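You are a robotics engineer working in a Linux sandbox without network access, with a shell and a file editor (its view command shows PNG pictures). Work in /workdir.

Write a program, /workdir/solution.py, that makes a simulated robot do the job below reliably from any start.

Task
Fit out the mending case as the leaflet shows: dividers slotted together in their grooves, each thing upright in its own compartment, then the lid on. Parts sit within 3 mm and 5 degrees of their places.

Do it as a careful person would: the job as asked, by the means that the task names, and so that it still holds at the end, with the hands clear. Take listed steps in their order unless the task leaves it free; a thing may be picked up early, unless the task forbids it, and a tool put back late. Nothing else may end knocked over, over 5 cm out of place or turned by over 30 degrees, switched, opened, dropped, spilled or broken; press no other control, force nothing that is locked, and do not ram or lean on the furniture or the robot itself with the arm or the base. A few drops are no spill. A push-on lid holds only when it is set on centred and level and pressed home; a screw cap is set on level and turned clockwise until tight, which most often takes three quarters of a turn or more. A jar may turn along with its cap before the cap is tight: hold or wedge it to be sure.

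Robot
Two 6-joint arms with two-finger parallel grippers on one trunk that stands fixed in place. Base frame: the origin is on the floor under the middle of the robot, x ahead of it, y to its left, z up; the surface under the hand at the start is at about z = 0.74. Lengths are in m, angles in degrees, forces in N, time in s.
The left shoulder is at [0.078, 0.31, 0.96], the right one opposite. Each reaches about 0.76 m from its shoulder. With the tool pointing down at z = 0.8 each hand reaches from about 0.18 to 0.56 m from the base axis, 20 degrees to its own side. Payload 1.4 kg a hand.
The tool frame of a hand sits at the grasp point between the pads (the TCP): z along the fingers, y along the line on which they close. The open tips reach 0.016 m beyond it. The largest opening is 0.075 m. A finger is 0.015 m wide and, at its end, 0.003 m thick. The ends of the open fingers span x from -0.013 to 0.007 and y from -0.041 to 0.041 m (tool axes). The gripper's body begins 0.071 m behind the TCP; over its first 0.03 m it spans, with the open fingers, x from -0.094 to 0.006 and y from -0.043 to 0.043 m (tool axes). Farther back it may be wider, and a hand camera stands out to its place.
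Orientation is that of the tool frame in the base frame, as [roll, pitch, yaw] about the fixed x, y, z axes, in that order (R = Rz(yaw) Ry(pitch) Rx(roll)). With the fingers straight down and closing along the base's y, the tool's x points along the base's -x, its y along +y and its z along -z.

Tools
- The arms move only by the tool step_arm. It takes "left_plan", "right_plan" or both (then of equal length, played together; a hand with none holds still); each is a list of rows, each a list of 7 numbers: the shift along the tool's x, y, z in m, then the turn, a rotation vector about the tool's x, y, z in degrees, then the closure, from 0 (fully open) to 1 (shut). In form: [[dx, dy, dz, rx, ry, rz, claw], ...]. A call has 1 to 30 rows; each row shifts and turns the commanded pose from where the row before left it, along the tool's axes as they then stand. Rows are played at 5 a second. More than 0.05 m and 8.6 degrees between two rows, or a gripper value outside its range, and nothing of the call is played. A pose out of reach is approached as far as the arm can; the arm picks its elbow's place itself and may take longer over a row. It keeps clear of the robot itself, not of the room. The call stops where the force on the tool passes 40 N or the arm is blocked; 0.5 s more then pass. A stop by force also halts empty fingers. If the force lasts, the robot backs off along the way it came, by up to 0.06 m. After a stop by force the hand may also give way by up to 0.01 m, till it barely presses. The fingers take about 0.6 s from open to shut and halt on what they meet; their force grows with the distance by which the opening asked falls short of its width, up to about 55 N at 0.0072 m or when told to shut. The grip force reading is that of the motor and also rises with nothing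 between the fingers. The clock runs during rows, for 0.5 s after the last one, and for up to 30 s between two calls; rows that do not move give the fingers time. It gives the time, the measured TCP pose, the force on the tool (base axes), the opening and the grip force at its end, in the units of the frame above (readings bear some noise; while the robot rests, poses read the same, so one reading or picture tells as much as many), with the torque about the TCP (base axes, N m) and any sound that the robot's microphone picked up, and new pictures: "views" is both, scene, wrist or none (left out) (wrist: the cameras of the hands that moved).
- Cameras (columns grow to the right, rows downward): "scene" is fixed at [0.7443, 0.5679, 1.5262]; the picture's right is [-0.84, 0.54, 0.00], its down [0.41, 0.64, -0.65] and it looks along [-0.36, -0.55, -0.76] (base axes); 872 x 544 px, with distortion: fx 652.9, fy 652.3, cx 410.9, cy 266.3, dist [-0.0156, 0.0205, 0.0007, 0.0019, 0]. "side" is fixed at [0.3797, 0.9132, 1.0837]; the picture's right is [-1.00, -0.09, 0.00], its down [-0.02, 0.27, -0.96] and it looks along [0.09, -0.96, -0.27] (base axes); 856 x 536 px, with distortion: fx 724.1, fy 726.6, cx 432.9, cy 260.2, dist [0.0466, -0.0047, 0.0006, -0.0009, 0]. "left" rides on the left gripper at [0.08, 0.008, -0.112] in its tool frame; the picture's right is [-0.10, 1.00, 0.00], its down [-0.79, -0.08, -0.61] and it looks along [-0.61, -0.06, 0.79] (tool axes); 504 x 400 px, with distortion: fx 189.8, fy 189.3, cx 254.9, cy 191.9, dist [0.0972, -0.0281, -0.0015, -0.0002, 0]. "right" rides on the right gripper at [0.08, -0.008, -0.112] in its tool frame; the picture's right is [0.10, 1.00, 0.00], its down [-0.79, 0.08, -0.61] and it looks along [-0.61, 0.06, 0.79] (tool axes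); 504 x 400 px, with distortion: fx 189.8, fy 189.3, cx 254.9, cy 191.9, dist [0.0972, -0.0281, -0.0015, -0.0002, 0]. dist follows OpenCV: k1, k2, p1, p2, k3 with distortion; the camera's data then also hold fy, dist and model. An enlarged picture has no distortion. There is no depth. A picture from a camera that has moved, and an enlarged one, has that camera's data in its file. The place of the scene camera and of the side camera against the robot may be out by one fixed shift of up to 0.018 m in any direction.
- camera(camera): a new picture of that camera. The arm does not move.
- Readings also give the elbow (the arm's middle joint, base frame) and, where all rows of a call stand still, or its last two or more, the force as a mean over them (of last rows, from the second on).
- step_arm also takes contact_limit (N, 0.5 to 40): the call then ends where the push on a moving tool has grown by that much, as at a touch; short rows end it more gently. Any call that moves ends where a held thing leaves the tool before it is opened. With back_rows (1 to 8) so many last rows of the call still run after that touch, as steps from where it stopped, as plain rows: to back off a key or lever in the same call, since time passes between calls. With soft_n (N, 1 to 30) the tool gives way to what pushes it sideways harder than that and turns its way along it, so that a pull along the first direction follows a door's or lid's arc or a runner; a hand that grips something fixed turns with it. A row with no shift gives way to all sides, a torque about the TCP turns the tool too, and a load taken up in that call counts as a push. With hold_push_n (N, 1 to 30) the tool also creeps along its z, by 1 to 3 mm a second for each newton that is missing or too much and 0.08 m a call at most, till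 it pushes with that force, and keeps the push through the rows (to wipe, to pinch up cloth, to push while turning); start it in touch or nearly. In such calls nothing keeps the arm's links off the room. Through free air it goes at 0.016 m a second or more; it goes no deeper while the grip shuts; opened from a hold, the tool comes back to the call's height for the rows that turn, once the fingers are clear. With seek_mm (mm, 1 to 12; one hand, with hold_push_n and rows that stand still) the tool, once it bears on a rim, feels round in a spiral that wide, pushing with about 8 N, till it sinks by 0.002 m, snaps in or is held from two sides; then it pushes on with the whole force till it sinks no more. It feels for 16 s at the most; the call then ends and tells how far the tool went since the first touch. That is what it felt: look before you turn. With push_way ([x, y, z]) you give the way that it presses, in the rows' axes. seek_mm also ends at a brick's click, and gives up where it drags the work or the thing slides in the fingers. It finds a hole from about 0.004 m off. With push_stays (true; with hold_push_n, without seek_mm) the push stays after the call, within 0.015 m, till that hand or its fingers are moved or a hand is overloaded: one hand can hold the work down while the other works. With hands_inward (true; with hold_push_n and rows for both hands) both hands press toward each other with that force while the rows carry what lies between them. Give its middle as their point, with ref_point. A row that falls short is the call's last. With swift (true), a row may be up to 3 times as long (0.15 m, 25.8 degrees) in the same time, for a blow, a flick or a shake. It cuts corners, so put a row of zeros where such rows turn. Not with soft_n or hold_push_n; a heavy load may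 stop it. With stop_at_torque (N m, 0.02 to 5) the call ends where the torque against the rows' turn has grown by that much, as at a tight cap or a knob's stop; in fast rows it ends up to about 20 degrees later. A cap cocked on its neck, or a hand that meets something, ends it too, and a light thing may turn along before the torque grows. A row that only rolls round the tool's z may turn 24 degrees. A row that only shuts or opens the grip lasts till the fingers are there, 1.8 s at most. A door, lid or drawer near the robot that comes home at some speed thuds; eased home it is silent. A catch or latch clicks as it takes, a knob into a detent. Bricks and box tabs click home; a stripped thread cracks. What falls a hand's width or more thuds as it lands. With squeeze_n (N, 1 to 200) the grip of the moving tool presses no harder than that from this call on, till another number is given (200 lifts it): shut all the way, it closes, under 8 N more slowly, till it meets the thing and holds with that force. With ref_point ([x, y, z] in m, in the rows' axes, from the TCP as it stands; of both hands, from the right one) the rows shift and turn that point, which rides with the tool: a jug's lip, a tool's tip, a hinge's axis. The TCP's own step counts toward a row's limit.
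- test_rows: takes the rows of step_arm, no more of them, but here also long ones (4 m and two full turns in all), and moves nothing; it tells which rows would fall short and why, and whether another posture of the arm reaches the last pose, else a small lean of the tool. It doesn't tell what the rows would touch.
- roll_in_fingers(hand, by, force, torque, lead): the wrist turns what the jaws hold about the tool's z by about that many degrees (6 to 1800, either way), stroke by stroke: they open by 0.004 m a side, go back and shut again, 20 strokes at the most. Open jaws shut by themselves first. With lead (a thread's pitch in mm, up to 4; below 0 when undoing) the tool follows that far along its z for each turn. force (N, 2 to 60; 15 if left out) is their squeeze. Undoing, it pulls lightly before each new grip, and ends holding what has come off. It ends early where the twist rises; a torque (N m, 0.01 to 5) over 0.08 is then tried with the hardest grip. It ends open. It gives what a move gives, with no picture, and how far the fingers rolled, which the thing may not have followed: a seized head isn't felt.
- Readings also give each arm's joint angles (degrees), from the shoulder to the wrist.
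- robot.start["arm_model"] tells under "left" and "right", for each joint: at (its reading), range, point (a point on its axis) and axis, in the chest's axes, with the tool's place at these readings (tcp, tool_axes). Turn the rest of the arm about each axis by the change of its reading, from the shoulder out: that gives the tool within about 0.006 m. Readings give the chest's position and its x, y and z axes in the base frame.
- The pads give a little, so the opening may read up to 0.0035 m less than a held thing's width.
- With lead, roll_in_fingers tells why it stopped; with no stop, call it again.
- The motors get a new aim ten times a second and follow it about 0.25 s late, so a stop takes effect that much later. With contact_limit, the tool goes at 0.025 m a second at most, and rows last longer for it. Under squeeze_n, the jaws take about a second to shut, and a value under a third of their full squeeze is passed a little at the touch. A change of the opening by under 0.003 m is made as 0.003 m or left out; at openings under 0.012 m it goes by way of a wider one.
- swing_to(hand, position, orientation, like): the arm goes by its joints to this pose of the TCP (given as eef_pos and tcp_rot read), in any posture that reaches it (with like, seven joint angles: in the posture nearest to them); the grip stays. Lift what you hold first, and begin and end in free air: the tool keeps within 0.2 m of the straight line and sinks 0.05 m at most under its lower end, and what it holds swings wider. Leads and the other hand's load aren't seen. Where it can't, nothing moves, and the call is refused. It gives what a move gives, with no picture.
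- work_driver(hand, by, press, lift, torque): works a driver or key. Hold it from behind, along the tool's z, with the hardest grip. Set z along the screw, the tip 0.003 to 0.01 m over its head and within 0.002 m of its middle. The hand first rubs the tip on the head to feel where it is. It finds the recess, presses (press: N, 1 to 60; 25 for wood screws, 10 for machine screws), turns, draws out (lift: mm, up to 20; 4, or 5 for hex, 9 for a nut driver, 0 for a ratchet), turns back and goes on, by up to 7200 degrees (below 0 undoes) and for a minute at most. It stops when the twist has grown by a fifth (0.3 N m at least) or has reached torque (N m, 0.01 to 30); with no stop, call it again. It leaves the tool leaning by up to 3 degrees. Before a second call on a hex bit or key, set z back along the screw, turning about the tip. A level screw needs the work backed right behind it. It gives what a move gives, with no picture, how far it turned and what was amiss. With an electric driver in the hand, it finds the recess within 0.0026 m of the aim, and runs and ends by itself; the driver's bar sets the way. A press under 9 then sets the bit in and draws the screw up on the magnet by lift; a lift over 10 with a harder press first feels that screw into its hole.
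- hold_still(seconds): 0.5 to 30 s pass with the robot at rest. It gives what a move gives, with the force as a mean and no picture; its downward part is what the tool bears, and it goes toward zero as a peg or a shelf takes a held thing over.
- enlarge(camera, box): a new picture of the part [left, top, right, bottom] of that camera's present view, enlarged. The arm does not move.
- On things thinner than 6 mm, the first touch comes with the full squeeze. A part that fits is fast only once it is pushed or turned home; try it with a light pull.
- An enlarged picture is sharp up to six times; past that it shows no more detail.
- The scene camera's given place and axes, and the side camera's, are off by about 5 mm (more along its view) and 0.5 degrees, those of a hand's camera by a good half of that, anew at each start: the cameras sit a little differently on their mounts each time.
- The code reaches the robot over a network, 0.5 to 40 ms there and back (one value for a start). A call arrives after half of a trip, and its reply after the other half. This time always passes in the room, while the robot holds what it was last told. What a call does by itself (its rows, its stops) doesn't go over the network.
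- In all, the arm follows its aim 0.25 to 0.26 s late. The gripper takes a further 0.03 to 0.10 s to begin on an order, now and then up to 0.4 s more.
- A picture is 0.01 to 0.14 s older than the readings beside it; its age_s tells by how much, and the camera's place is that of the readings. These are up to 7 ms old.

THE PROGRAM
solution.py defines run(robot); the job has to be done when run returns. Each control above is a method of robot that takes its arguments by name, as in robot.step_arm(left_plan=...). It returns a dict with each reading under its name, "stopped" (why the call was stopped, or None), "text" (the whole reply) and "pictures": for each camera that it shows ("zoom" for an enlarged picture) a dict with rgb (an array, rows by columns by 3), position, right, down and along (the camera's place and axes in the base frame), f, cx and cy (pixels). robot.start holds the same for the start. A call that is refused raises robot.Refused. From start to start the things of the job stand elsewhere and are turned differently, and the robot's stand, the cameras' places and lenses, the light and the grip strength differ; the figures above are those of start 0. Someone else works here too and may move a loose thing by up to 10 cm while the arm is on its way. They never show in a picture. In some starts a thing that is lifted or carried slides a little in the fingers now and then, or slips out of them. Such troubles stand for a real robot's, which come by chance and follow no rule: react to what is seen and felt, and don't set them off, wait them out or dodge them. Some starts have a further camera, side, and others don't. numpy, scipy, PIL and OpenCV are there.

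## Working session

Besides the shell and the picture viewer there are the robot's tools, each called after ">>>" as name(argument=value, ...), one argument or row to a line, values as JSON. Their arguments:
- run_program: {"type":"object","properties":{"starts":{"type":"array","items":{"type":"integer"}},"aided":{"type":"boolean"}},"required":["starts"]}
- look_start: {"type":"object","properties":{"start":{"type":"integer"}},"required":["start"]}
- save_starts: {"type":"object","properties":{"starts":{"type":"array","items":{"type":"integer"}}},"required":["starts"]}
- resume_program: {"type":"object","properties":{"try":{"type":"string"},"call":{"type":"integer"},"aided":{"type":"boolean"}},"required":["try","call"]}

Start 0 reads:
t: 0.0
left_eef_pos: [0.2739, 0.4435, 0.9571]
left_tcp_rot: [179.6, -0.5, -180.0]
left_ft_force: [-0.3, -0.5, -0.4]
left_wrist_torque: [-0.02, 0.02, -0.02]
left_gripper_width: 0.075
left_grasp_force: 0.1
left_joint angles: [-28.7, 5.5, 0.0, 104.1, 70.6, 90.6, -28.7]
left_elbow: [0.1, 0.322, 1.2229]
right_eef_pos: [0.3504, -0.1811, 0.9587]
right_tcp_rot: [179.8, -0.2, 179.9]
right_ft_force: [0.7, -0.7, 0.3]
right_wrist_torque: [-0.01, -0.03, 0.01]
right_gripper_width: 0.075
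right_grasp_force: 0.0
right_joint angles: [19.5, 18.4, 0.0, 88.0, 73.7, 89.7, 19.5]
right_elbow: [0.1583, -0.2651, 1.21]
chest position: [-0.0, -0.0001, 0.9601]
chest axes: [[1.0, 0.0, 0.0], [0.0, 1.0, 0.0], [0.0, 0.0, 1.0]]
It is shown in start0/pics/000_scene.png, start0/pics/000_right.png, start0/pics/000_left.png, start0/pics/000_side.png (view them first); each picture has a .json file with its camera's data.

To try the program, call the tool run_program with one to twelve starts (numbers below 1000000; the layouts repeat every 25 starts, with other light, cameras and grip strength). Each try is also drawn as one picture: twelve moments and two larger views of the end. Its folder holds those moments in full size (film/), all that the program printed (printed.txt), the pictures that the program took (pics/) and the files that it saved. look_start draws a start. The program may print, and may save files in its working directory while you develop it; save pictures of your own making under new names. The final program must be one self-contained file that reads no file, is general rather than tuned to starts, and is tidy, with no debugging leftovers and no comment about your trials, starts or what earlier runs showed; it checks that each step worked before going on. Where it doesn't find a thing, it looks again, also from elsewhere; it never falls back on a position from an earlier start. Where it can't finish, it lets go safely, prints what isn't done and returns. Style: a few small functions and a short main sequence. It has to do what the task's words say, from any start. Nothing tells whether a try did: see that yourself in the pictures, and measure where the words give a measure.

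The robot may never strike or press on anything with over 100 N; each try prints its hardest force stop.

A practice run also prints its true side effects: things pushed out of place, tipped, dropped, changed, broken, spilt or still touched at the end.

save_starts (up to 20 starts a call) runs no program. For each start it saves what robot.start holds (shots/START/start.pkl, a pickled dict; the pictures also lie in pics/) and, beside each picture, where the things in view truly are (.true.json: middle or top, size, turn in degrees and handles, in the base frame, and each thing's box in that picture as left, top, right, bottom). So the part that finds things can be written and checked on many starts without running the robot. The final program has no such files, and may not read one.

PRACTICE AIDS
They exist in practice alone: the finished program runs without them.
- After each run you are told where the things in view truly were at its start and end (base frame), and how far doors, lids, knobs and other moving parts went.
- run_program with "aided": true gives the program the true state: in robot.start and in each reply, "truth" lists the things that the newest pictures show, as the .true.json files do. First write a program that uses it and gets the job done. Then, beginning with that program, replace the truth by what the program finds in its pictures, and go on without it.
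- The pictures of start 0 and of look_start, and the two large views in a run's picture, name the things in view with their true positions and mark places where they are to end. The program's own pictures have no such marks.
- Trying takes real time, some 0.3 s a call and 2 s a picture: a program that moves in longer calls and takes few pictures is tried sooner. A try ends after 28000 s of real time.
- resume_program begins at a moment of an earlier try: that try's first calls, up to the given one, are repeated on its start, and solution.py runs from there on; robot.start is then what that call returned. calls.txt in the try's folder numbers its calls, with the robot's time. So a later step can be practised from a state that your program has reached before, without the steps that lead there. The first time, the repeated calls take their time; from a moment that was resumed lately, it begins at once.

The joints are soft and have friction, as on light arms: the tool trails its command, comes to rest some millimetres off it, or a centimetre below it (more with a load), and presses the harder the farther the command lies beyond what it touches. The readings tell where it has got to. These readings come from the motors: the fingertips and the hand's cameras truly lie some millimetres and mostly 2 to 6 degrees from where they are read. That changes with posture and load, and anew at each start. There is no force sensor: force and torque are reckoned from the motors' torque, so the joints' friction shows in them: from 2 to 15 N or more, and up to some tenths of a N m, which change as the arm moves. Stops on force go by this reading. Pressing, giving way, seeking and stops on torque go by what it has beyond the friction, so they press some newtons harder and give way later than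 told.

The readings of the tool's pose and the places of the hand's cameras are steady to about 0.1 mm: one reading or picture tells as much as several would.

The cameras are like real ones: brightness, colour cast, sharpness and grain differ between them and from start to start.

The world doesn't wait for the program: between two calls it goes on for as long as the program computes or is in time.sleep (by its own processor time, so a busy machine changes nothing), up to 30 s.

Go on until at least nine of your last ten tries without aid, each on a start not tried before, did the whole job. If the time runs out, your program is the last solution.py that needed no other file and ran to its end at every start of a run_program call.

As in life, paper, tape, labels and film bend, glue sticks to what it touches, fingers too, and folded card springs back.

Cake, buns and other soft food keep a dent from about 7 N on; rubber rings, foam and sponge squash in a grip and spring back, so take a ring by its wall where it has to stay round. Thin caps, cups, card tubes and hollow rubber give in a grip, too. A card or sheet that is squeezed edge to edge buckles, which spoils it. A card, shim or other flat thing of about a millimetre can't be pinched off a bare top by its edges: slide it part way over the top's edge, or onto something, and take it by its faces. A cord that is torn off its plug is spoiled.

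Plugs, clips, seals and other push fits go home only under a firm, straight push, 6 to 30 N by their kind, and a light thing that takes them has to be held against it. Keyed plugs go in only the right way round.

```bash
cd /workdir; ls -laR . | head -60; nproc; free -g; python3 -V; for f in start0/pics/*.json; do echo $f; cat $f; echo; done
```

```text
.:
total 16
drwxr-xr-x  4 agent agent 4096 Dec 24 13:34 .
drwxr-xr-x 22 root  root  4096 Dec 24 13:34 ..
drwxr-xr-x  2 agent agent 4096 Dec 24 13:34 pics
drwxr-xr-x  3 agent agent 4096 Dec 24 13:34 start0

./pics:
total 8
drwxr-xr-x 2 agent agent 4096 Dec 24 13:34 .
drwxr-xr-x 4 agent agent 4096 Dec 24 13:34 ..

./start0:
total 12
drwxr-xr-x 3 agent agent 4096 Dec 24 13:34 .
drwxr-xr-x 4 agent agent 4096 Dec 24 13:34 ..
drwxr-xr-x 2 agent agent 4096 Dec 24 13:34 pics

./start0/pics:
total 1920
drwxr-xr-x 2 agent agent   4096 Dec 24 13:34 .
drwxr-xr-x 3 agent agent   4096 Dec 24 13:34 ..
-rw-r--r-- 1 agent agent    279 Jan  1  1970 000_left.json
-rw-r--r-- 1 agent agent 286170 Jan  1  1970 000_left.png
-rw-r--r-- 1 agent agent    279 Jan  1  1970 000_right.json
-rw-r--r-- 1 agent agent 284535 Jan  1  1970 000_right.png
-rw-r--r-- 1 agent agent    276 Jan  1  1970 000_scene.json
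-rw-r--r-- 1 agent agent 760150 Jan  1  1970 000_scene.png
-rw-r--r-- 1 agent agent    278 Jan  1  1970 000_side.json
-rw-r--r-- 1 agent agent 603724 Jan  1  1970 000_side.png
2
               total        used        free      shared  buff/cache   available
Mem:               3           0           3           0           0           3
Swap:              0           0           0
Python 3.13.15
start0/pics/000_left.json
{"position": [0.1947, 0.4505, 1.0691], "right": [0.0972, 0.9952, 0.0056], "down": [0.7922, -0.0809, 0.6049], "along": [0.6024, -0.0544, -0.7964], "f": 189.8, "cx": 254.9, "cy": 191.9, "fy": 189.3, "dist": [0.0972, -0.0281, -0.0015, -0.0002, 0], "model": "radial", "age_s": 0.047}
start0/pics/000_right.json
{"position": [0.2714, -0.1892, 1.0687], "right": [-0.0967, 0.9953, 0.0029], "down": [0.7892, 0.0749, 0.6095], "along": [0.6064, 0.0612, -0.7928], "f": 189.8, "cx": 254.9, "cy": 191.9, "fy": 189.3, "dist": [0.0972, -0.0281, -0.0015, -0.0002, 0], "model": "radial", "age_s": 0.016}
start0/pics/000_scene.json
{"position": [0.7443, 0.5679, 1.5262], "right": [-0.8394, 0.5436, 0.0], "down": [0.4114, 0.6353, -0.6536], "along": [-0.3553, -0.5486, -0.7568], "f": 652.9, "cx": 410.9, "cy": 266.3, "fy": 652.3, "dist": [-0.0156, 0.0205, 0.0007, 0.0019, 0], "model": "radial", "age_s": 0.045}
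start0/pics/000_side.json
{"position": [0.3797, 0.9132, 1.0837], "right": [-0.9958, -0.0915, 0.0], "down": [-0.0244, 0.2656, -0.9638], "along": [0.0882, -0.9597, -0.2668], "f": 724.1, "cx": 432.9, "cy": 260.2, "fy": 726.6, "dist": [0.0466, -0.0047, 0.0006, -0.0009, 0], "model": "radial", "age_s": 0.025}
```

View /workdir/start0/pics/000_scene.png

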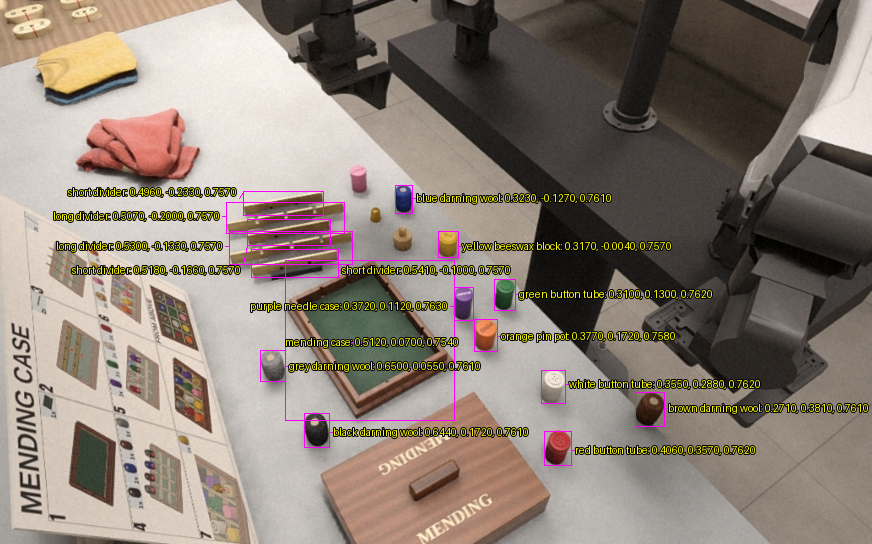

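View /workdir/start0/pics/000_right.png

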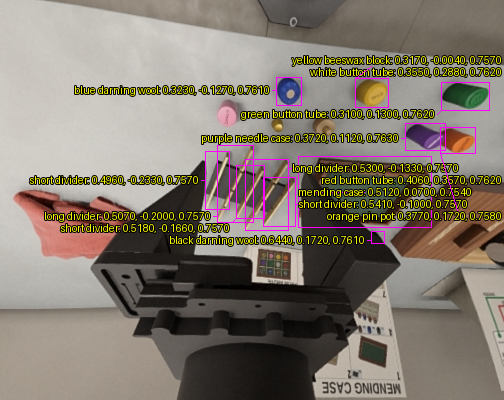

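View /workdir/start0/pics/000_left.png

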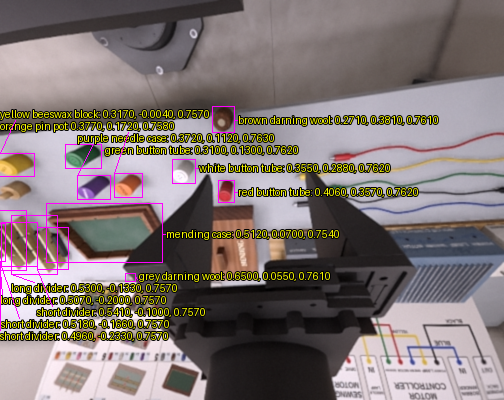

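View /workdir/start0/pics/000_side.png

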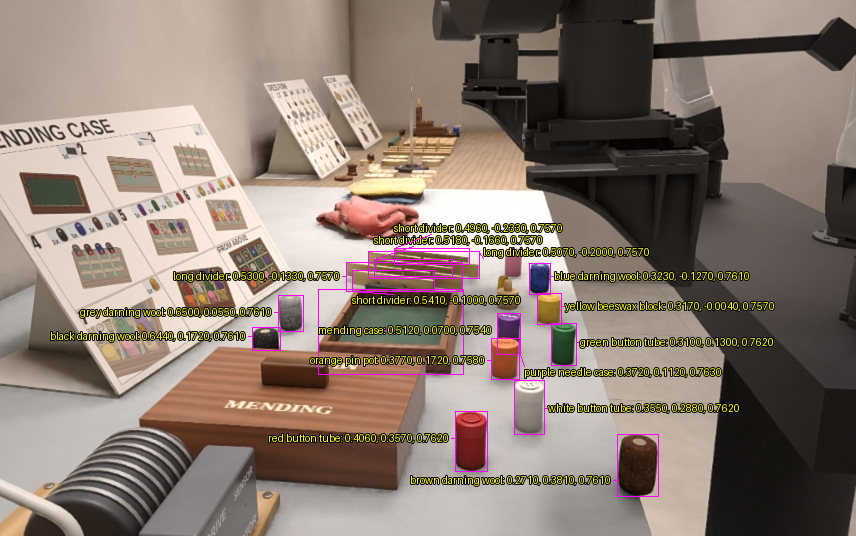

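>>> save_starts(
  starts=[0,1,2,3,4,5,6,7,8,9,10,11,12,13,14,15,16,17,18,19],
)

```text
shots/0: start.pkl, pics/000_scene.true.json, pics/000_right.true.json, pics/000_left.true.json, pics/000_side.true.json
shots/1: start.pkl, pics/000_scene.true.json, pics/000_right.true.json, pics/000_left.true.json, pics/000_side.true.json
shots/2: start.pkl, pics/000_scene.true.json, pics/000_right.true.json, pics/000_left.true.json, pics/000_side.true.json
shots/3: start.pkl, pics/000_scene.true.json, pics/000_right.true.json, pics/000_left.true.json, pics/000_side.true.json
shots/4: start.pkl, pics/000_scene.true.json, pics/000_right.true.json, pics/000_left.true.json, pics/000_side.true.json
shots/5: start.pkl, pics/000_scene.true.json, pics/000_right.true.json, pics/000_left.true.json, pics/000_side.true.json
shots/6: start.pkl, pics/000_scene.true.json, pics/000_right.true.json, pics/000_left.true.json, pics/000_side.true.json
shots/7: start.pkl, pics/000_scene.true.json, pics/000_right.true.json, pics/000_left.true.json, pics/000_side.true.json
shots/8: start.pkl, pics/000_scene.true.json, pics/000_right.true.json, pics/000_left.true.json, pics/000_side.true.json
shots/9: start.pkl, pics/000_scene.true.json, pics/000_right.true.json, pics/000_left.true.json, pics/000_side.true.json
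shots/10: start.pkl, pics/000_scene.true.json, pics/000_right.true.json, pics/000_left.true.json, pics/000_side.true.json
shots/11: start.pkl, pics/000_scene.true.json, pics/000_right.true.json, pics/000_left.true.json, pics/000_side.true.json
shots/12: start.pkl, pics/000_scene.true.json, pics/000_right.true.json, pics/000_left.true.json, pics/000_side.true.json
shots/13: start.pkl, pics/000_scene.true.json, pics/000_right.true.json, pics/000_left.true.json, pics/000_side.true.json
shots/14: start.pkl, pics/000_scene.true.json, pics/000_right.true.json, pics/000_left.true.json, pics/000_side.true.json
shots/15: start.pkl, pics/000_scene.true.json, pics/000_right.true.json, pics/000_left.true.json, pics/000_side.true.json
shots/16: start.pkl, pics/000_scene.true.json, pics/000_right.true.json, pics/000_left.true.json, pics/000_side.true.json
shots/17: start.pkl, pics/000_scene.true.json, pics/000_right.true.json, pics/000_left.true.json, pics/000_side.true.json
shots/18: start.pkl, pics/000_scene.true.json, pics/000_right.true.json, pics/000_left.true.json, pics/000_side.true.json
shots/19: start.pkl, pics/000_scene.true.json, pics/000_right.true.json, pics/000_left.true.json, pics/000_side.true.json
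```

>>> save_starts(
  starts=[20,21,22,23,24,25,26,27,28,29,30,31,32,33,34,35,36,37,38,39],
)

```text
shots/20: start.pkl, pics/000_scene.true.json, pics/000_right.true.json, pics/000_left.true.json, pics/000_side.true.json
shots/21: start.pkl, pics/000_scene.true.json, pics/000_right.true.json, pics/000_left.true.json, pics/000_side.true.json
shots/22: start.pkl, pics/000_scene.true.json, pics/000_right.true.json, pics/000_left.true.json, pics/000_side.true.json
shots/23: start.pkl, pics/000_scene.true.json, pics/000_right.true.json, pics/000_left.true.json, pics/000_side.true.json
shots/24: start.pkl, pics/000_scene.true.json, pics/000_right.true.json, pics/000_left.true.json, pics/000_side.true.json
shots/25: start.pkl, pics/000_scene.true.json, pics/000_right.true.json, pics/000_left.true.json, pics/000_side.true.json
shots/26: start.pkl, pics/000_scene.true.json, pics/000_right.true.json, pics/000_left.true.json, pics/000_side.true.json
shots/27: start.pkl, pics/000_scene.true.json, pics/000_right.true.json, pics/000_left.true.json, pics/000_side.true.json
shots/28: start.pkl, pics/000_scene.true.json, pics/000_right.true.json, pics/000_left.true.json, pics/000_side.true.json
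shots/29: start.pkl, pics/000_scene.true.json, pics/000_right.true.json, pics/000_left.true.json, pics/000_side.true.json
shots/30: start.pkl, pics/000_scene.true.json, pics/000_right.true.json, pics/000_left.true.json, pics/000_side.true.json
shots/31: start.pkl, pics/000_scene.true.json, pics/000_right.true.json, pics/000_left.true.json, pics/000_side.true.json
shots/32: start.pkl, pics/000_scene.true.json, pics/000_right.true.json, pics/000_left.true.json, pics/000_side.true.json
shots/33: start.pkl, pics/000_scene.true.json, pics/000_right.true.json, pics/000_left.true.json, pics/000_side.true.json
shots/34: start.pkl, pics/000_scene.true.json, pics/000_right.true.json, pics/000_left.true.json, pics/000_side.true.json
shots/35: start.pkl, pics/000_scene.true.json, pics/000_right.true.json, pics/000_left.true.json, pics/000_side.true.json
shots/36: start.pkl, pics/000_scene.true.json, pics/000_right.true.json, pics/000_left.true.json, pics/000_side.true.json
shots/37: start.pkl, pics/000_scene.true.json, pics/000_right.true.json, pics/000_left.true.json, pics/000_side.true.json
shots/38: start.pkl, pics/000_scene.true.json, pics/000_right.true.json, pics/000_left.true.json, pics/000_side.true.json
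shots/39: start.pkl, pics/000_scene.true.json, pics/000_right.true.json, pics/000_left.true.json, pics/000_side.true.json
```

```bash
cd /workdir; ls -la shots/0 shots/0/pics; cat shots/0/pics/000_scene.true.json; echo; python3 -c "
import pickle
s=pickle.load(open('shots/0/start.pkl','rb'))
for k,v in s.items():
    if k=='pictures':
        for c,p in v.items(): print(c,{a:(b.shape if a=='rgb' else b) for a,b in p.items()})
    else: print(k,':',v)
"; pip list 2>/dev/null
```

```text
shots/0:
total 3936
drwxr-xr-x  3 agent agent    4096 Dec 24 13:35 .
drwxr-xr-x 42 agent agent    4096 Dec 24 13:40 ..
drwxr-xr-x  2 agent agent    4096 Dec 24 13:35 pics
-rw-r--r--  1 agent agent 4014627 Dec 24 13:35 start.pkl

shots/0/pics:
total 1888
drwxr-xr-x 2 agent agent   4096 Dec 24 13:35 .
drwxr-xr-x 3 agent agent   4096 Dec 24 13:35 ..
-rw-r--r-- 1 agent agent    279 Jan  1  1970 000_left.json
-rw-r--r-- 1 agent agent 261444 Jan  1  1970 000_left.png
-rw-r--r-- 1 agent agent   2772 Jan  1  1970 000_left.true.json
-rw-r--r-- 1 agent agent    279 Jan  1  1970 000_right.json
-rw-r--r-- 1 agent agent 267278 Jan  1  1970 000_right.png
-rw-r--r-- 1 agent agent   2784 Jan  1  1970 000_right.true.json
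-rw-r--r-- 1 agent agent    276 Jan  1  1970 000_scene.json
-rw-r--r-- 1 agent agent 763188 Jan  1  1970 000_scene.png
-rw-r--r-- 1 agent agent   2845 Jan  1  1970 000_scene.true.json
-rw-r--r-- 1 agent agent    278 Jan  1  1970 000_side.json
-rw-r--r-- 1 agent agent 590120 Jan  1  1970 000_side.png
-rw-r--r-- 1 agent agent   2845 Jan  1  1970 000_side.true.json
{"time_s": 0.0, "things": [{"name": "mending case", "centre": [0.512, 0.07, 0.754], "size": [0.216, 0.156, 0.028], "yaw": -91.0, "tilt": 0, "foot_top_z": [0.74, 0.768], "box": [285, 260, 454, 420]}, {"name": "long divider", "centre": [0.53, -0.133, 0.757], "size": [0.193, 0.004, 0.022], "yaw": 162.0, "tilt": 0, "foot_top_z": [0.746, 0.768], "box": [229, 231, 352, 264]}, {"name": "long divider", "centre": [0.507, -0.2, 0.757], "size": [0.193, 0.004, 0.022], "yaw": 162.0, "tilt": 0, "foot_top_z": [0.746, 0.768], "box": [226, 202, 344, 233]}, {"name": "short divider", "centre": [0.541, -0.1, 0.757], "size": [0.133, 0.004, 0.022], "yaw": 162.0, "tilt": 0, "foot_top_z": [0.746, 0.768], "box": [251, 249, 338, 277]}, {"name": "short divider", "centre": [0.518, -0.166, 0.757], "size": [0.133, 0.004, 0.022], "yaw": 162.0, "tilt": 0, "foot_top_z": [0.746, 0.768], "box": [247, 219, 330, 245]}, {"name": "short divider", "centre": [0.496, -0.233, 0.757], "size": [0.133, 0.004, 0.022], "yaw": 162.0, "tilt": 0, "foot_top_z": [0.746, 0.768], "box": [243, 191, 323, 215]}, {"name": "grey darning wool", "centre": [0.65, 0.055, 0.761], "size": [0.029, 0.028, 0.042], "yaw": -8.0, "tilt": 0, "foot_top_z": [0.74, 0.782], "box": [260, 350, 285, 381]}, {"name": "brown darning wool", "centre": [0.271, 0.381, 0.761], "size": [0.029, 0.028, 0.042], "yaw": -58.0, "tilt": 0, "foot_top_z": [0.74, 0.782], "box": [635, 392, 664, 426]}, {"name":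 "blue darning wool", "centre": [0.323, -0.127, 0.761], "size": [0.029, 0.028, 0.042], "yaw": -7.0, "tilt": 0, "foot_top_z": [0.74, 0.782], "box": [395, 185, 412, 213]}, {"name": "black darning wool", "centre": [0.644, 0.172, 0.761], "size": [0.029, 0.028, 0.042], "yaw": -137.0, "tilt": 0, "foot_top_z": [0.74, 0.782], "box": [304, 413, 329, 447]}, {"name": "red button tube", "centre": [0.406, 0.357, 0.762], "size": [0.027, 0.027, 0.044], "yaw": 26.0, "tilt": 0, "foot_top_z": [0.74, 0.784], "box": [544, 431, 571, 465]}, {"name": "white button tube", "centre": [0.355, 0.288, 0.762], "size": [0.027, 0.027, 0.044], "yaw": -164.0, "tilt": 0, "foot_top_z": [0.74, 0.784], "box": [541, 370, 565, 403]}, {"name": "green button tube", "centre": [0.31, 0.13, 0.762], "size": [0.027, 0.027, 0.044], "yaw": 34.0, "tilt": 0, "foot_top_z": [0.74, 0.784], "box": [494, 279, 515, 310]}, {"name": "purple needle case", "centre": [0.372, 0.112, 0.763], "size": [0.027, 0.027, 0.046], "yaw": 162.0, "tilt": 0, "foot_top_z": [0.74, 0.786], "box": [454, 287, 473, 320]}, {"name": "orange pin pot", "centre": [0.377, 0.172, 0.758], "size": [0.03, 0.03, 0.037], "yaw": 10.0, "tilt": 0, "foot_top_z": [0.74, 0.777], "box": [474, 319, 497, 351]}, {"name": "yellow beeswax block", "centre": [0.317, -0.004, 0.757], "size": [0.03, 0.03, 0.035], "yaw": 121.0, "tilt": 0, "foot_top_z": [0.74, 0.775], "box": [438, 231, 458, 257]}]}
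stopped : None
text : t: 0.0
left_eef_pos: [0.2739, 0.4435, 0.9571]
left_tcp_rot: [179.6, -0.5, -180.0]
left_ft_force: [-0.3, -0.5, -0.4]
left_wrist_torque: [-0.02, 0.02, -0.02]
left_gripper_width: 0.075
left_grasp_force: 0.1
left_joint angles: [-28.7, 5.5, 0.0, 104.1, 70.6, 90.6, -28.7]
left_elbow: [0.1, 0.322, 1.2229]
right_eef_pos: [0.3504, -0.1811, 0.9587]
right_tcp_rot: [179.8, -0.2, 179.9]
right_ft_force: [0.7, -0.7, 0.3]
right_wrist_torque: [-0.01, -0.03, 0.01]
right_gripper_width: 0.075
right_grasp_force: 0.0
right_joint angles: [19.5, 18.4, 0.0, 88.0, 73.7, 89.7, 19.5]
right_elbow: [0.1583, -0.2651, 1.21]
chest position: [-0.0, -0.0001, 0.9601]
chest axes: [[1.0, 0.0, 0.0], [0.0, 1.0, 0.0], [0.0, 0.0, 1.0]]
t : 0.0
left_eef_pos : [0.2739, 0.4435, 0.9571]
left_tcp_rot : [179.6, -0.5, -180.0]
left_ft_force : [-0.3, -0.5, -0.4]
left_wrist_torque : [-0.02, 0.02, -0.02]
left_gripper_width : 0.075
left_grasp_force : 0.1
left_joint angles : [-28.7, 5.5, 0.0, 104.1, 70.6, 90.6, -28.7]
left_elbow : [0.1, 0.322, 1.2229]
right_eef_pos : [0.3504, -0.1811, 0.9587]
right_tcp_rot : [179.8, -0.2, 179.9]
right_ft_force : [0.7, -0.7, 0.3]
right_wrist_torque : [-0.01, -0.03, 0.01]
right_gripper_width : 0.075
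right_grasp_force : 0.0
right_joint angles : [19.5, 18.4, 0.0, 88.0, 73.7, 89.7, 19.5]
right_elbow : [0.1583, -0.2651, 1.21]
chest position : [-0.0, -0.0001, 0.9601]
chest axes : [[1.0, 0.0, 0.0], [0.0, 1.0, 0.0], [0.0, 0.0, 1.0]]
scene {'position': array([0.7443, 0.5679, 1.5262]), 'right': array([-0.8394,  0.5436,  0.    ]), 'down': array([ 0.4114,  0.6353, -0.6536]), 'along': array([-0.3553, -0.5486, -0.7568]), 'f': 652.9, 'cx': 410.9, 'cy': 266.3, 'fy': 652.3, 'dist': array([-0.0156,  0.0205,  0.0007,  0.0019,  0.    ]), 'model': 'radial', 'age_s': 0.045, 'rgb': (544, 872, 3)}
right {'position': array([ 0.2714, -0.1892,  1.0687]), 'right': array([-0.0967,  0.9953,  0.0029]), 'down': array([0.7892, 0.0749, 0.6095]), 'along': array([ 0.6064,  0.0612, -0.7928]), 'f': 189.8, 'cx': 254.9, 'cy': 191.9, 'fy': 189.3, 'dist': array([ 0.0972, -0.0281, -0.0015, -0.0002,  0.    ]), 'model': 'radial', 'age_s': 0.016, 'rgb': (400, 504, 3)}
left {'position': array([0.1947, 0.4505, 1.0691]), 'right': array([0.0972, 0.9952, 0.0056]), 'down': array([ 0.7922, -0.0809,  0.6049]), 'along': array([ 0.6024, -0.0544, -0.7964]), 'f': 189.8, 'cx': 254.9, 'cy': 191.9, 'fy': 189.3, 'dist': array([ 0.0972, -0.0281, -0.0015, -0.0002,  0.    ]), 'model': 'radial', 'age_s': 0.047, 'rgb': (400, 504, 3)}
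side {'position': array([0.3797, 0.9132, 1.0837]), 'right': array([-0.9958, -0.0915,  0.    ]), 'down': array([-0.0244,  0.2656, -0.9638]), 'along': array([ 0.0882, -0.9597, -0.2668]), 'f': 724.1, 'cx': 432.9, 'cy': 260.2, 'fy': 726.6, 'dist': array([ 0.0466, -0.0047,  0.0006, -0.0009,  0.    ]), 'model': 'radial', 'age_s': 0.025, 'rgb': (536, 856, 3)}
arm_model : {'left': {'at': [-28.73, 5.51, 0.0, 104.13, 70.61, 90.62, -28.72], 'range': [[-148.0, 173.0], [-88.0, 118.0], [0.0, 0.0], [2.0, 175.0], [-88.0, 88.0], [2.0, 178.0], [-118.0, 118.0]], 'point': [[0.06, 0.3, -0.0409], [0.0776, 0.3096, 0.0], [0.0776, 0.3096, 0.0], [0.0998, 0.3218, 0.2628], [0.3198, 0.4424, 0.237], [0.3542, 0.4612, 0.1628], [0.3192, 0.4425, 0.1277]], 'axis': [[0.0, 0.0, -1.0], [-0.4807, 0.8769, 0.0], [0.0, 0.0, 0.0], [-0.4807, 0.8769, 0.0], [-0.4807, 0.8769, 0.0], [0.8769, 0.4807, -0.0043], [0.009, -0.0075, 0.9999]], 'slides': [False, False, False, False, False, False, False], 'tcp': [0.274, 0.4435, -0.0029], 'tool_axes': [[-1.0, -0.0001, 0.009], [-0.0001, 1.0, 0.0075], [-0.009, 0.0075, -0.9999]]}, 'right': {'at': [19.47, 18.44, 0.0, 87.97, 73.74, 89.72, 19.52], 'range': [[-148.0, 173.0], [-88.0, 118.0], [0.0, 0.0], [2.0, 175.0], [-88.0, 88.0], [2.0, 178.0], [-118.0, 118.0]], 'point': [[0.06, -0.3, -0.0409], [0.0788, -0.2933, 0.0], [0.0788, -0.2933, 0.0], [0.1576, -0.2655, 0.2504], [0.3952, -0.1815, 0.2388], [0.4322, -0.1684, 0.1647], [0.3948, -0.1814, 0.1295]], 'axis': [[0.0, 0.0, 1.0], [-0.3333, 0.9428, 0.0], [0.0, 0.0, 0.0], [-0.3333, 0.9428, 0.0], [-0.3333, 0.9428, 0.0], [-0.9428, -0.3333, 0.0027], [-0.0042, 0.0038, -1.0]], 'slides': [False, False, False, False, False, False, False], 'tcp': [0.3503, -0.1809, -0.0014], 'tool_axes': [[-1.0, 0.0009, 0.0042], [0.0009, 1.0, 0.0038], [-0.0042, 0.0038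, -1.0]]}}
```

```bash
cd /workdir; python3 -c "
import numpy, scipy, PIL, cv2
print(numpy.__version__, scipy.__version__, PIL.__version__, cv2.__version__)
import importlib
for m in ['torch','sklearn','matplotlib','skimage','numba','mujoco']:
    try: importlib.import_module(m); print(m,'ok')
    except Exception as e: print(m,'no')
"; which gcc g++ cc; mkdir -p dev view
cat > dev/mont.py <<'E'
import sys,cv2,numpy as np
def mont(files,cols,scale=1.0,labels=None):
    ims=[cv2.imread(f) if isinstance(f,str) else f for f in files]
    ims=[cv2.resize(i,None,fx=scale,fy=scale,interpolation=cv2.INTER_AREA if scale<1 else cv2.INTER_CUBIC) for i in ims]
    h=max(i.shape[0] for i in ims); w=max(i.shape[1] for i in ims)
    rows=(len(ims)+cols-1)//cols
    out=np.zeros((rows*h,cols*w,3),np.uint8)
    for k,i in enumerate(ims):
        r,c=divmod(k,cols)
        out[r*h:r*h+i.shape[0],c*w:c*w+i.shape[1]]=i
        if labels: cv2.putText(out,str(labels[k]),(c*w+4,r*h+18),0,0.6,(0,255,255),2)
    return out
if __name__=='__main__':
    out,cols,scale=sys.argv[1],int(sys.argv[2]),float(sys.argv[3])
    fs=sys.argv[4:]
    cv2.imwrite(out,mont(fs,cols,scale,[f.replace('pics/','')[-24:-4] for f in fs]))
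E
python3 dev/mont.py view/a.png 2 1 shots/{0,1,2,3,4,5}/pics/000_scene.png
python3 dev/mont.py view/b.png 3 0.7 shots/{6,7,8,9,10,11,12,13,14,15,16,17}/pics/000_scene.png
```

```text
2.3.5 1.16.1 12.3.0 4.12.0
torch no
sklearn no
matplotlib no
skimage no
numba no
mujoco okwhich: no gcc in (/usr/local/sbin:/usr/local/bin:/usr/sbin:/usr/bin:/sbin:/bin)
which: no g++ in (/usr/local/sbin:/usr/local/bin:/usr/sbin:/usr/bin:/sbin:/bin)
which: no cc in (/usr/local/sbin:/usr/local/bin:/usr/sbin:/usr/bin:/sbin:/bin)
```

View /workdir/view/a.png

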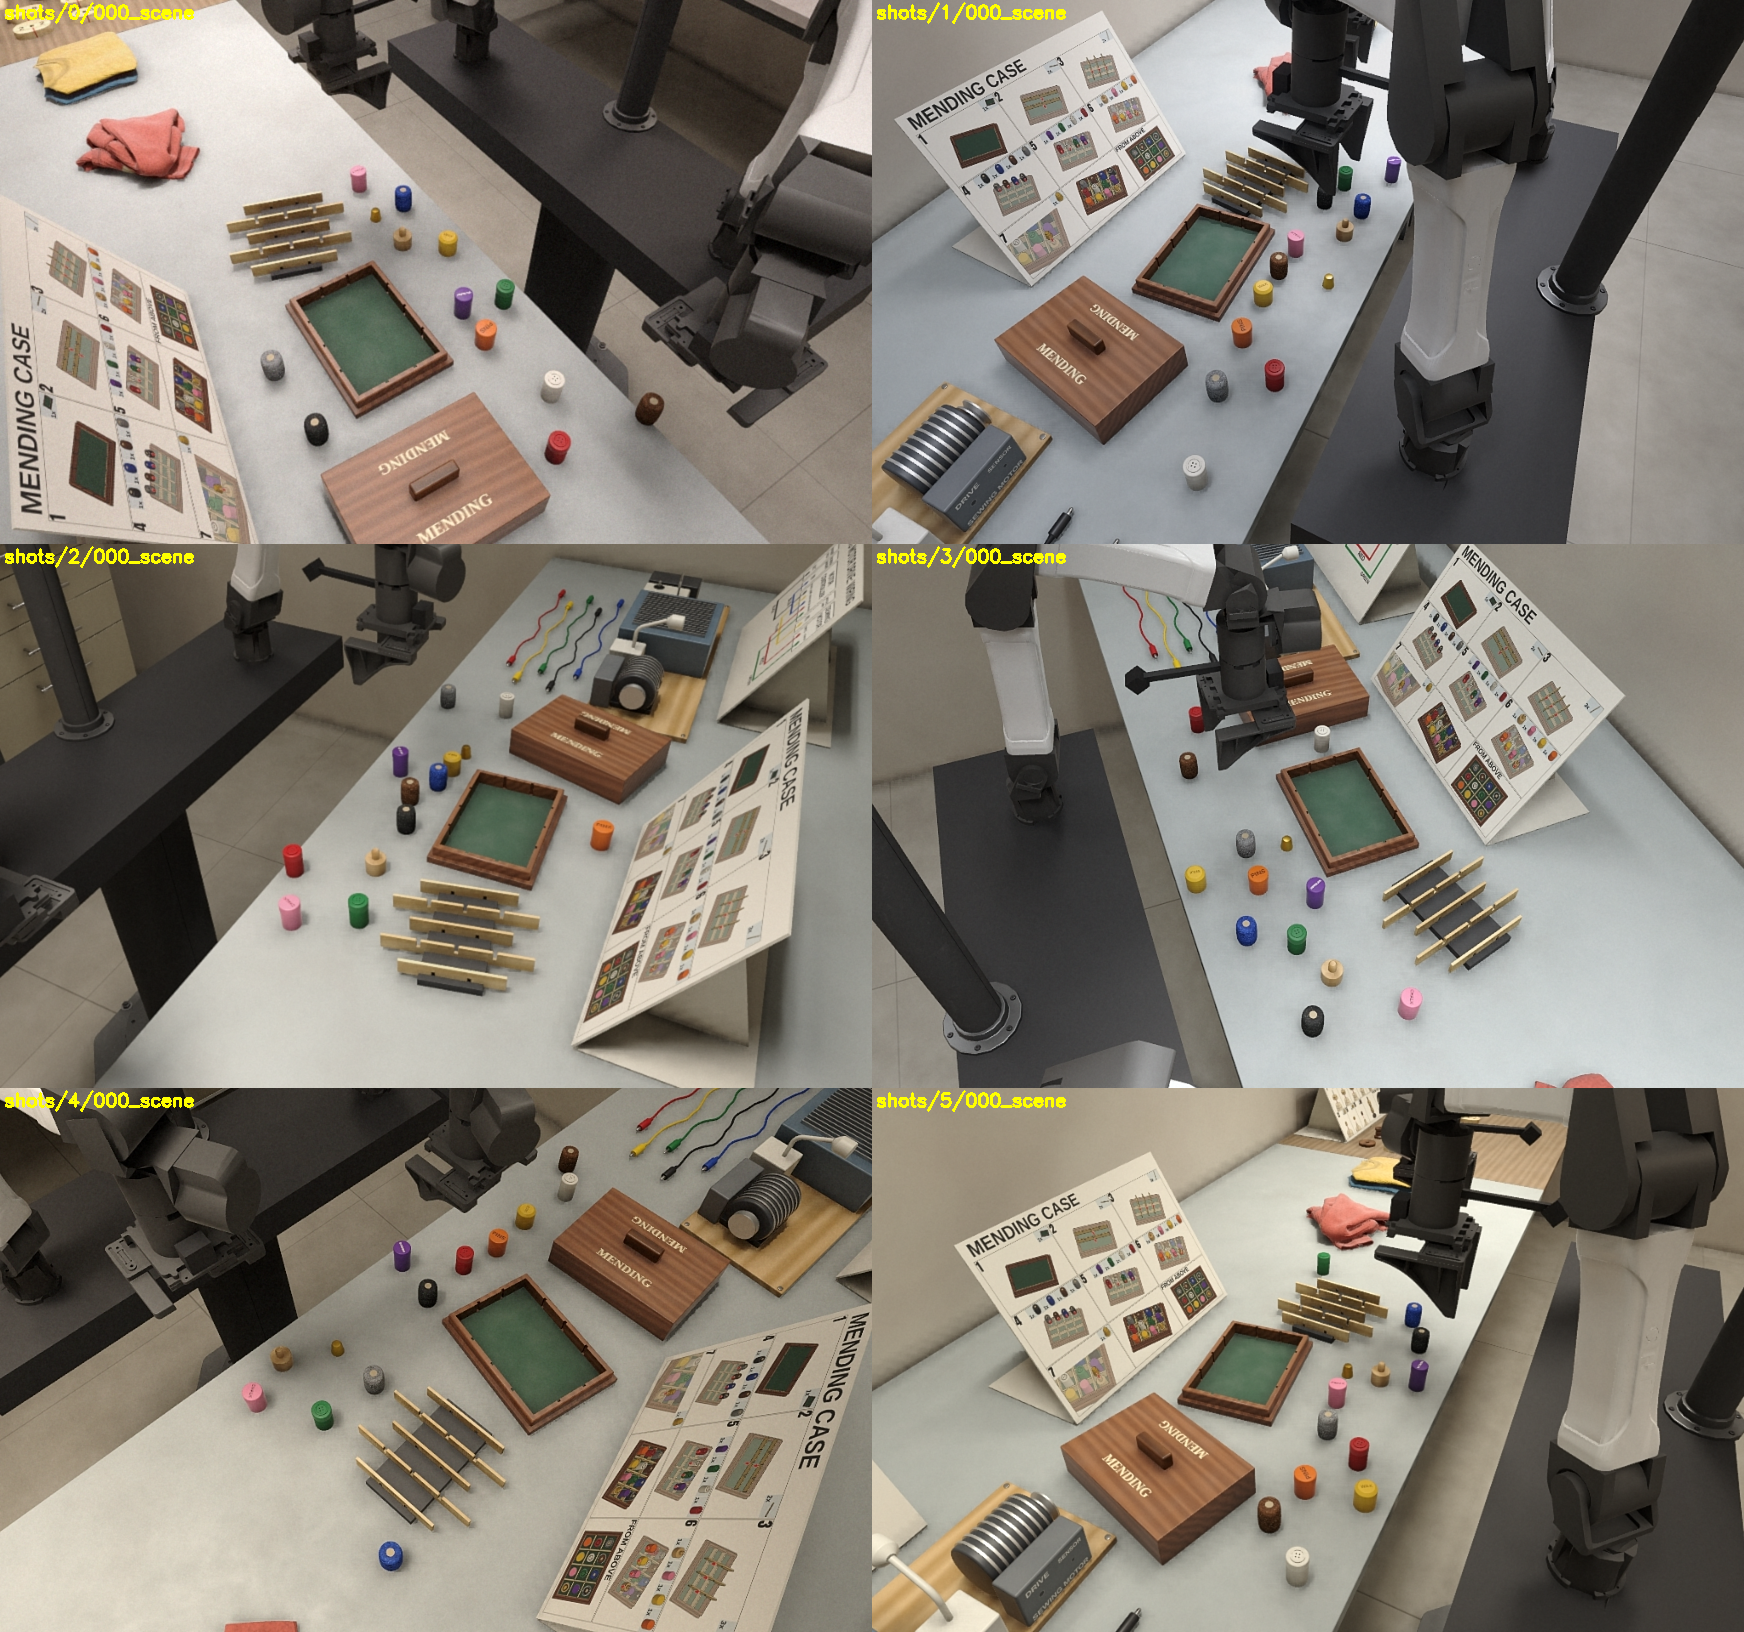

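View /workdir/view/b.png

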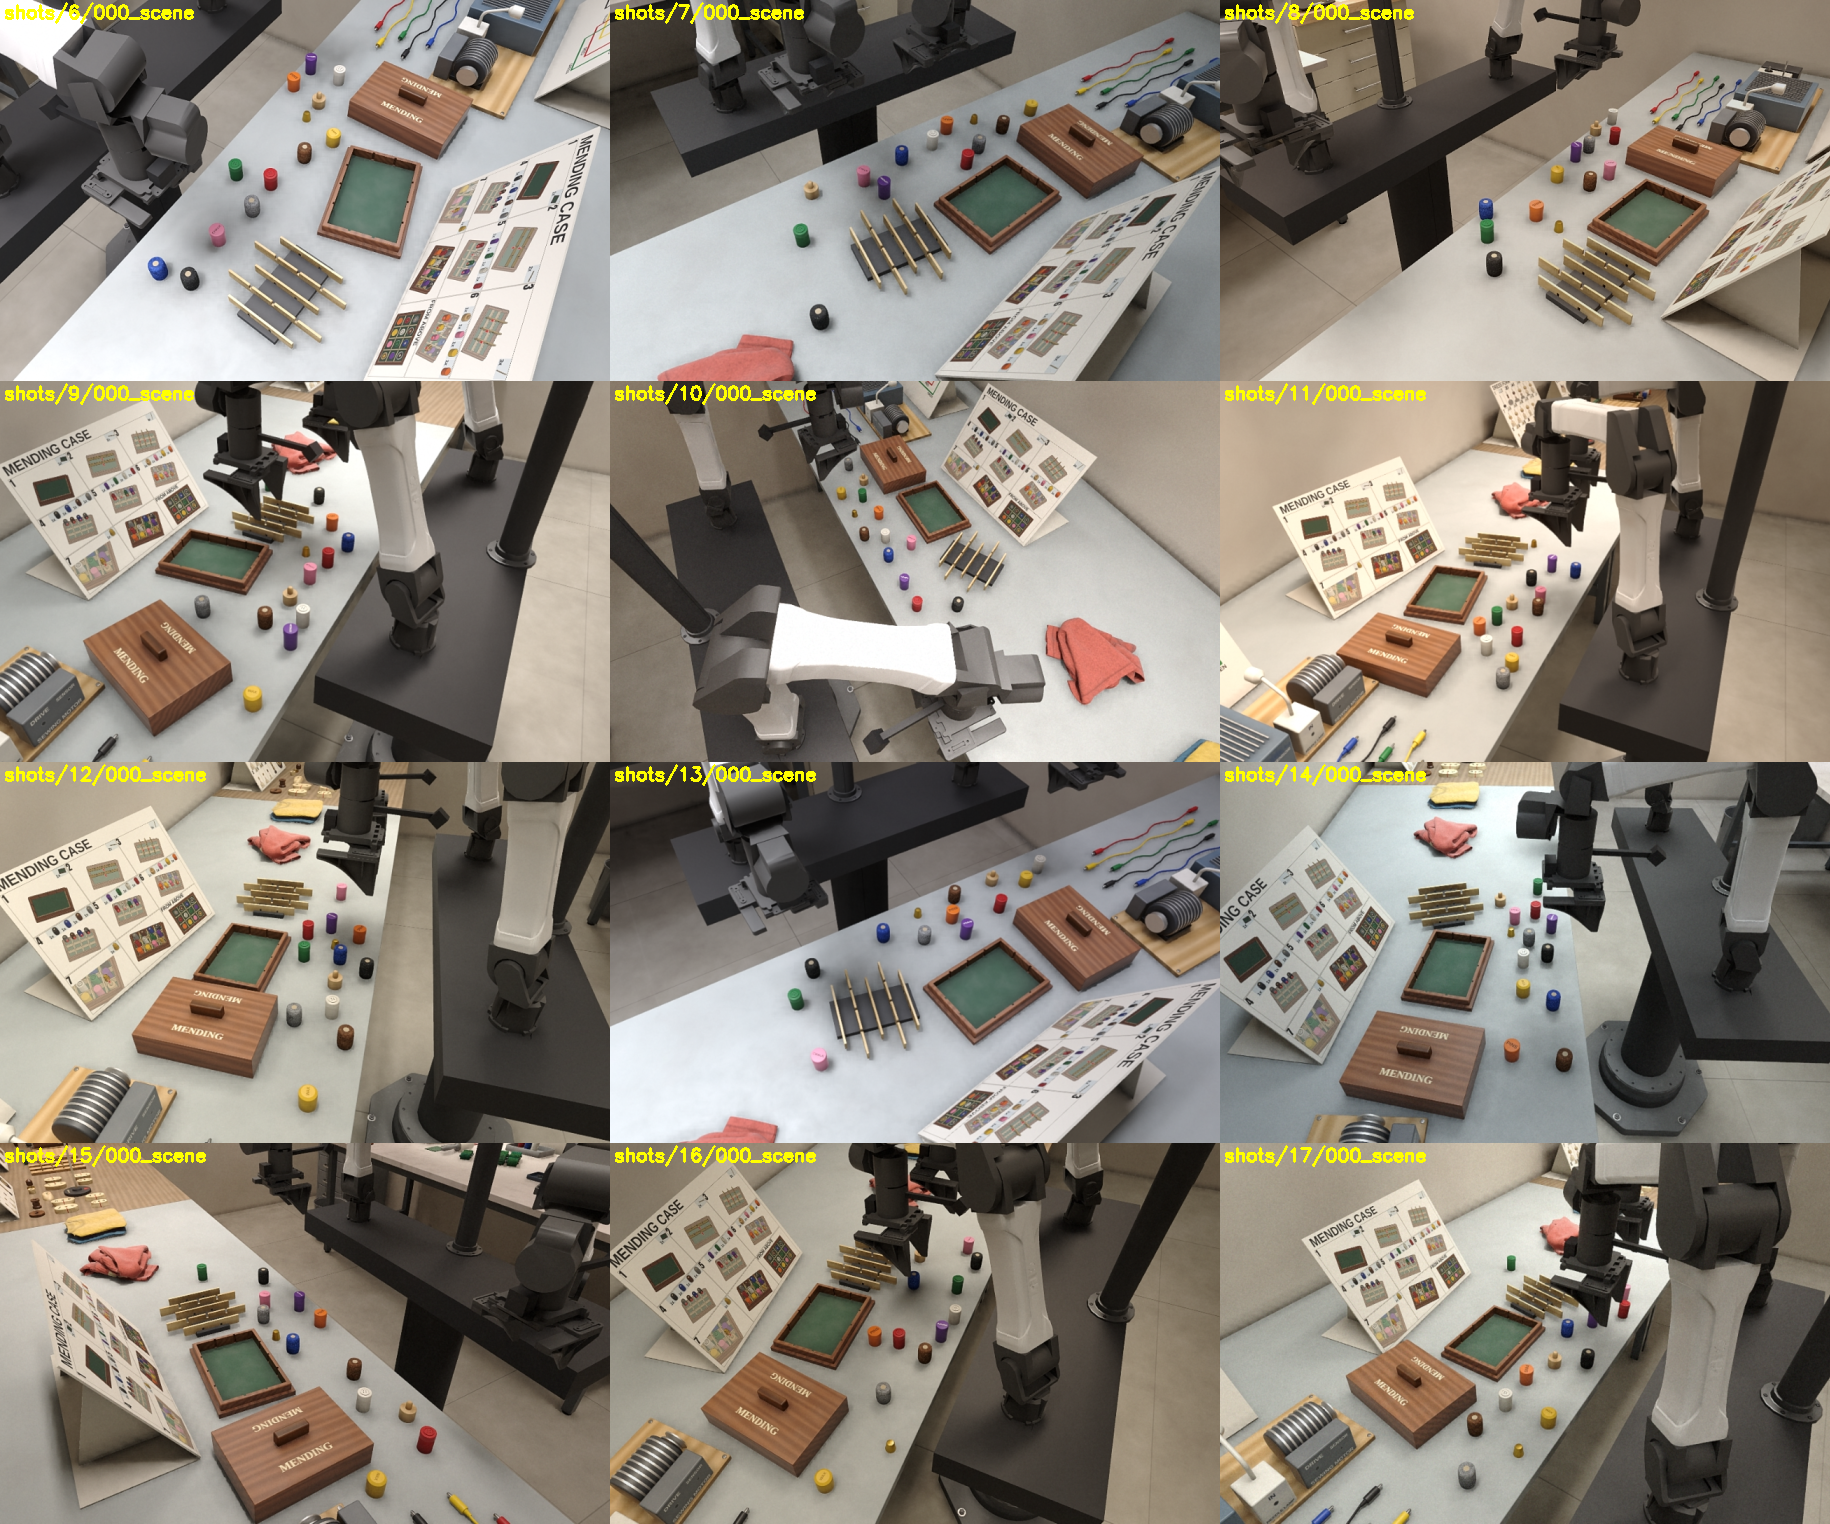

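```bash
cd /workdir; python3 -c "
import json,glob,pickle
import numpy as np
for s in range(40):
    T={}
    for c in ['scene','left','right','side']:
        try: d=json.load(open(f'shots/{s}/pics/000_{c}.true.json'))
        except: continue
        for t in d['things']:
            T[(t['name'],tuple(t['centre']))]=t
    st=pickle.load(open(f'shots/{s}/start.pkl','rb'))
    print(s,len(T),'side' in st, st['scene']['position'], st['scene']['f'], st['scene']['rgb'].shape, st['left']['f'],st['left']['rgb'].shape, st['left_eef_pos'],st['right_eef_pos'])
    print('    ',[(t['name'],t['centre'],t['yaw']) for t in T.values() if t['name'] in('mending case',)], [(t['centre'],t['yaw']) for t in T.values() if t['name']=='long divider'])
    if s<3: print(set((t['name'],tuple(t['size'])) for t in T.values()))
"
```

```text
Traceback (most recent call last):
  File "<string>", line 12, in <module>
    print(s,len(T),'side' in st, st['scene']['position'], st['scene']['f'], st['scene']['rgb'].shape, st['left']['f'],st['left']['rgb'].shape, st['left_eef_pos'],st['right_eef_pos'])
                                 ~~^^^^^^^^^
KeyError: 'scene'
```

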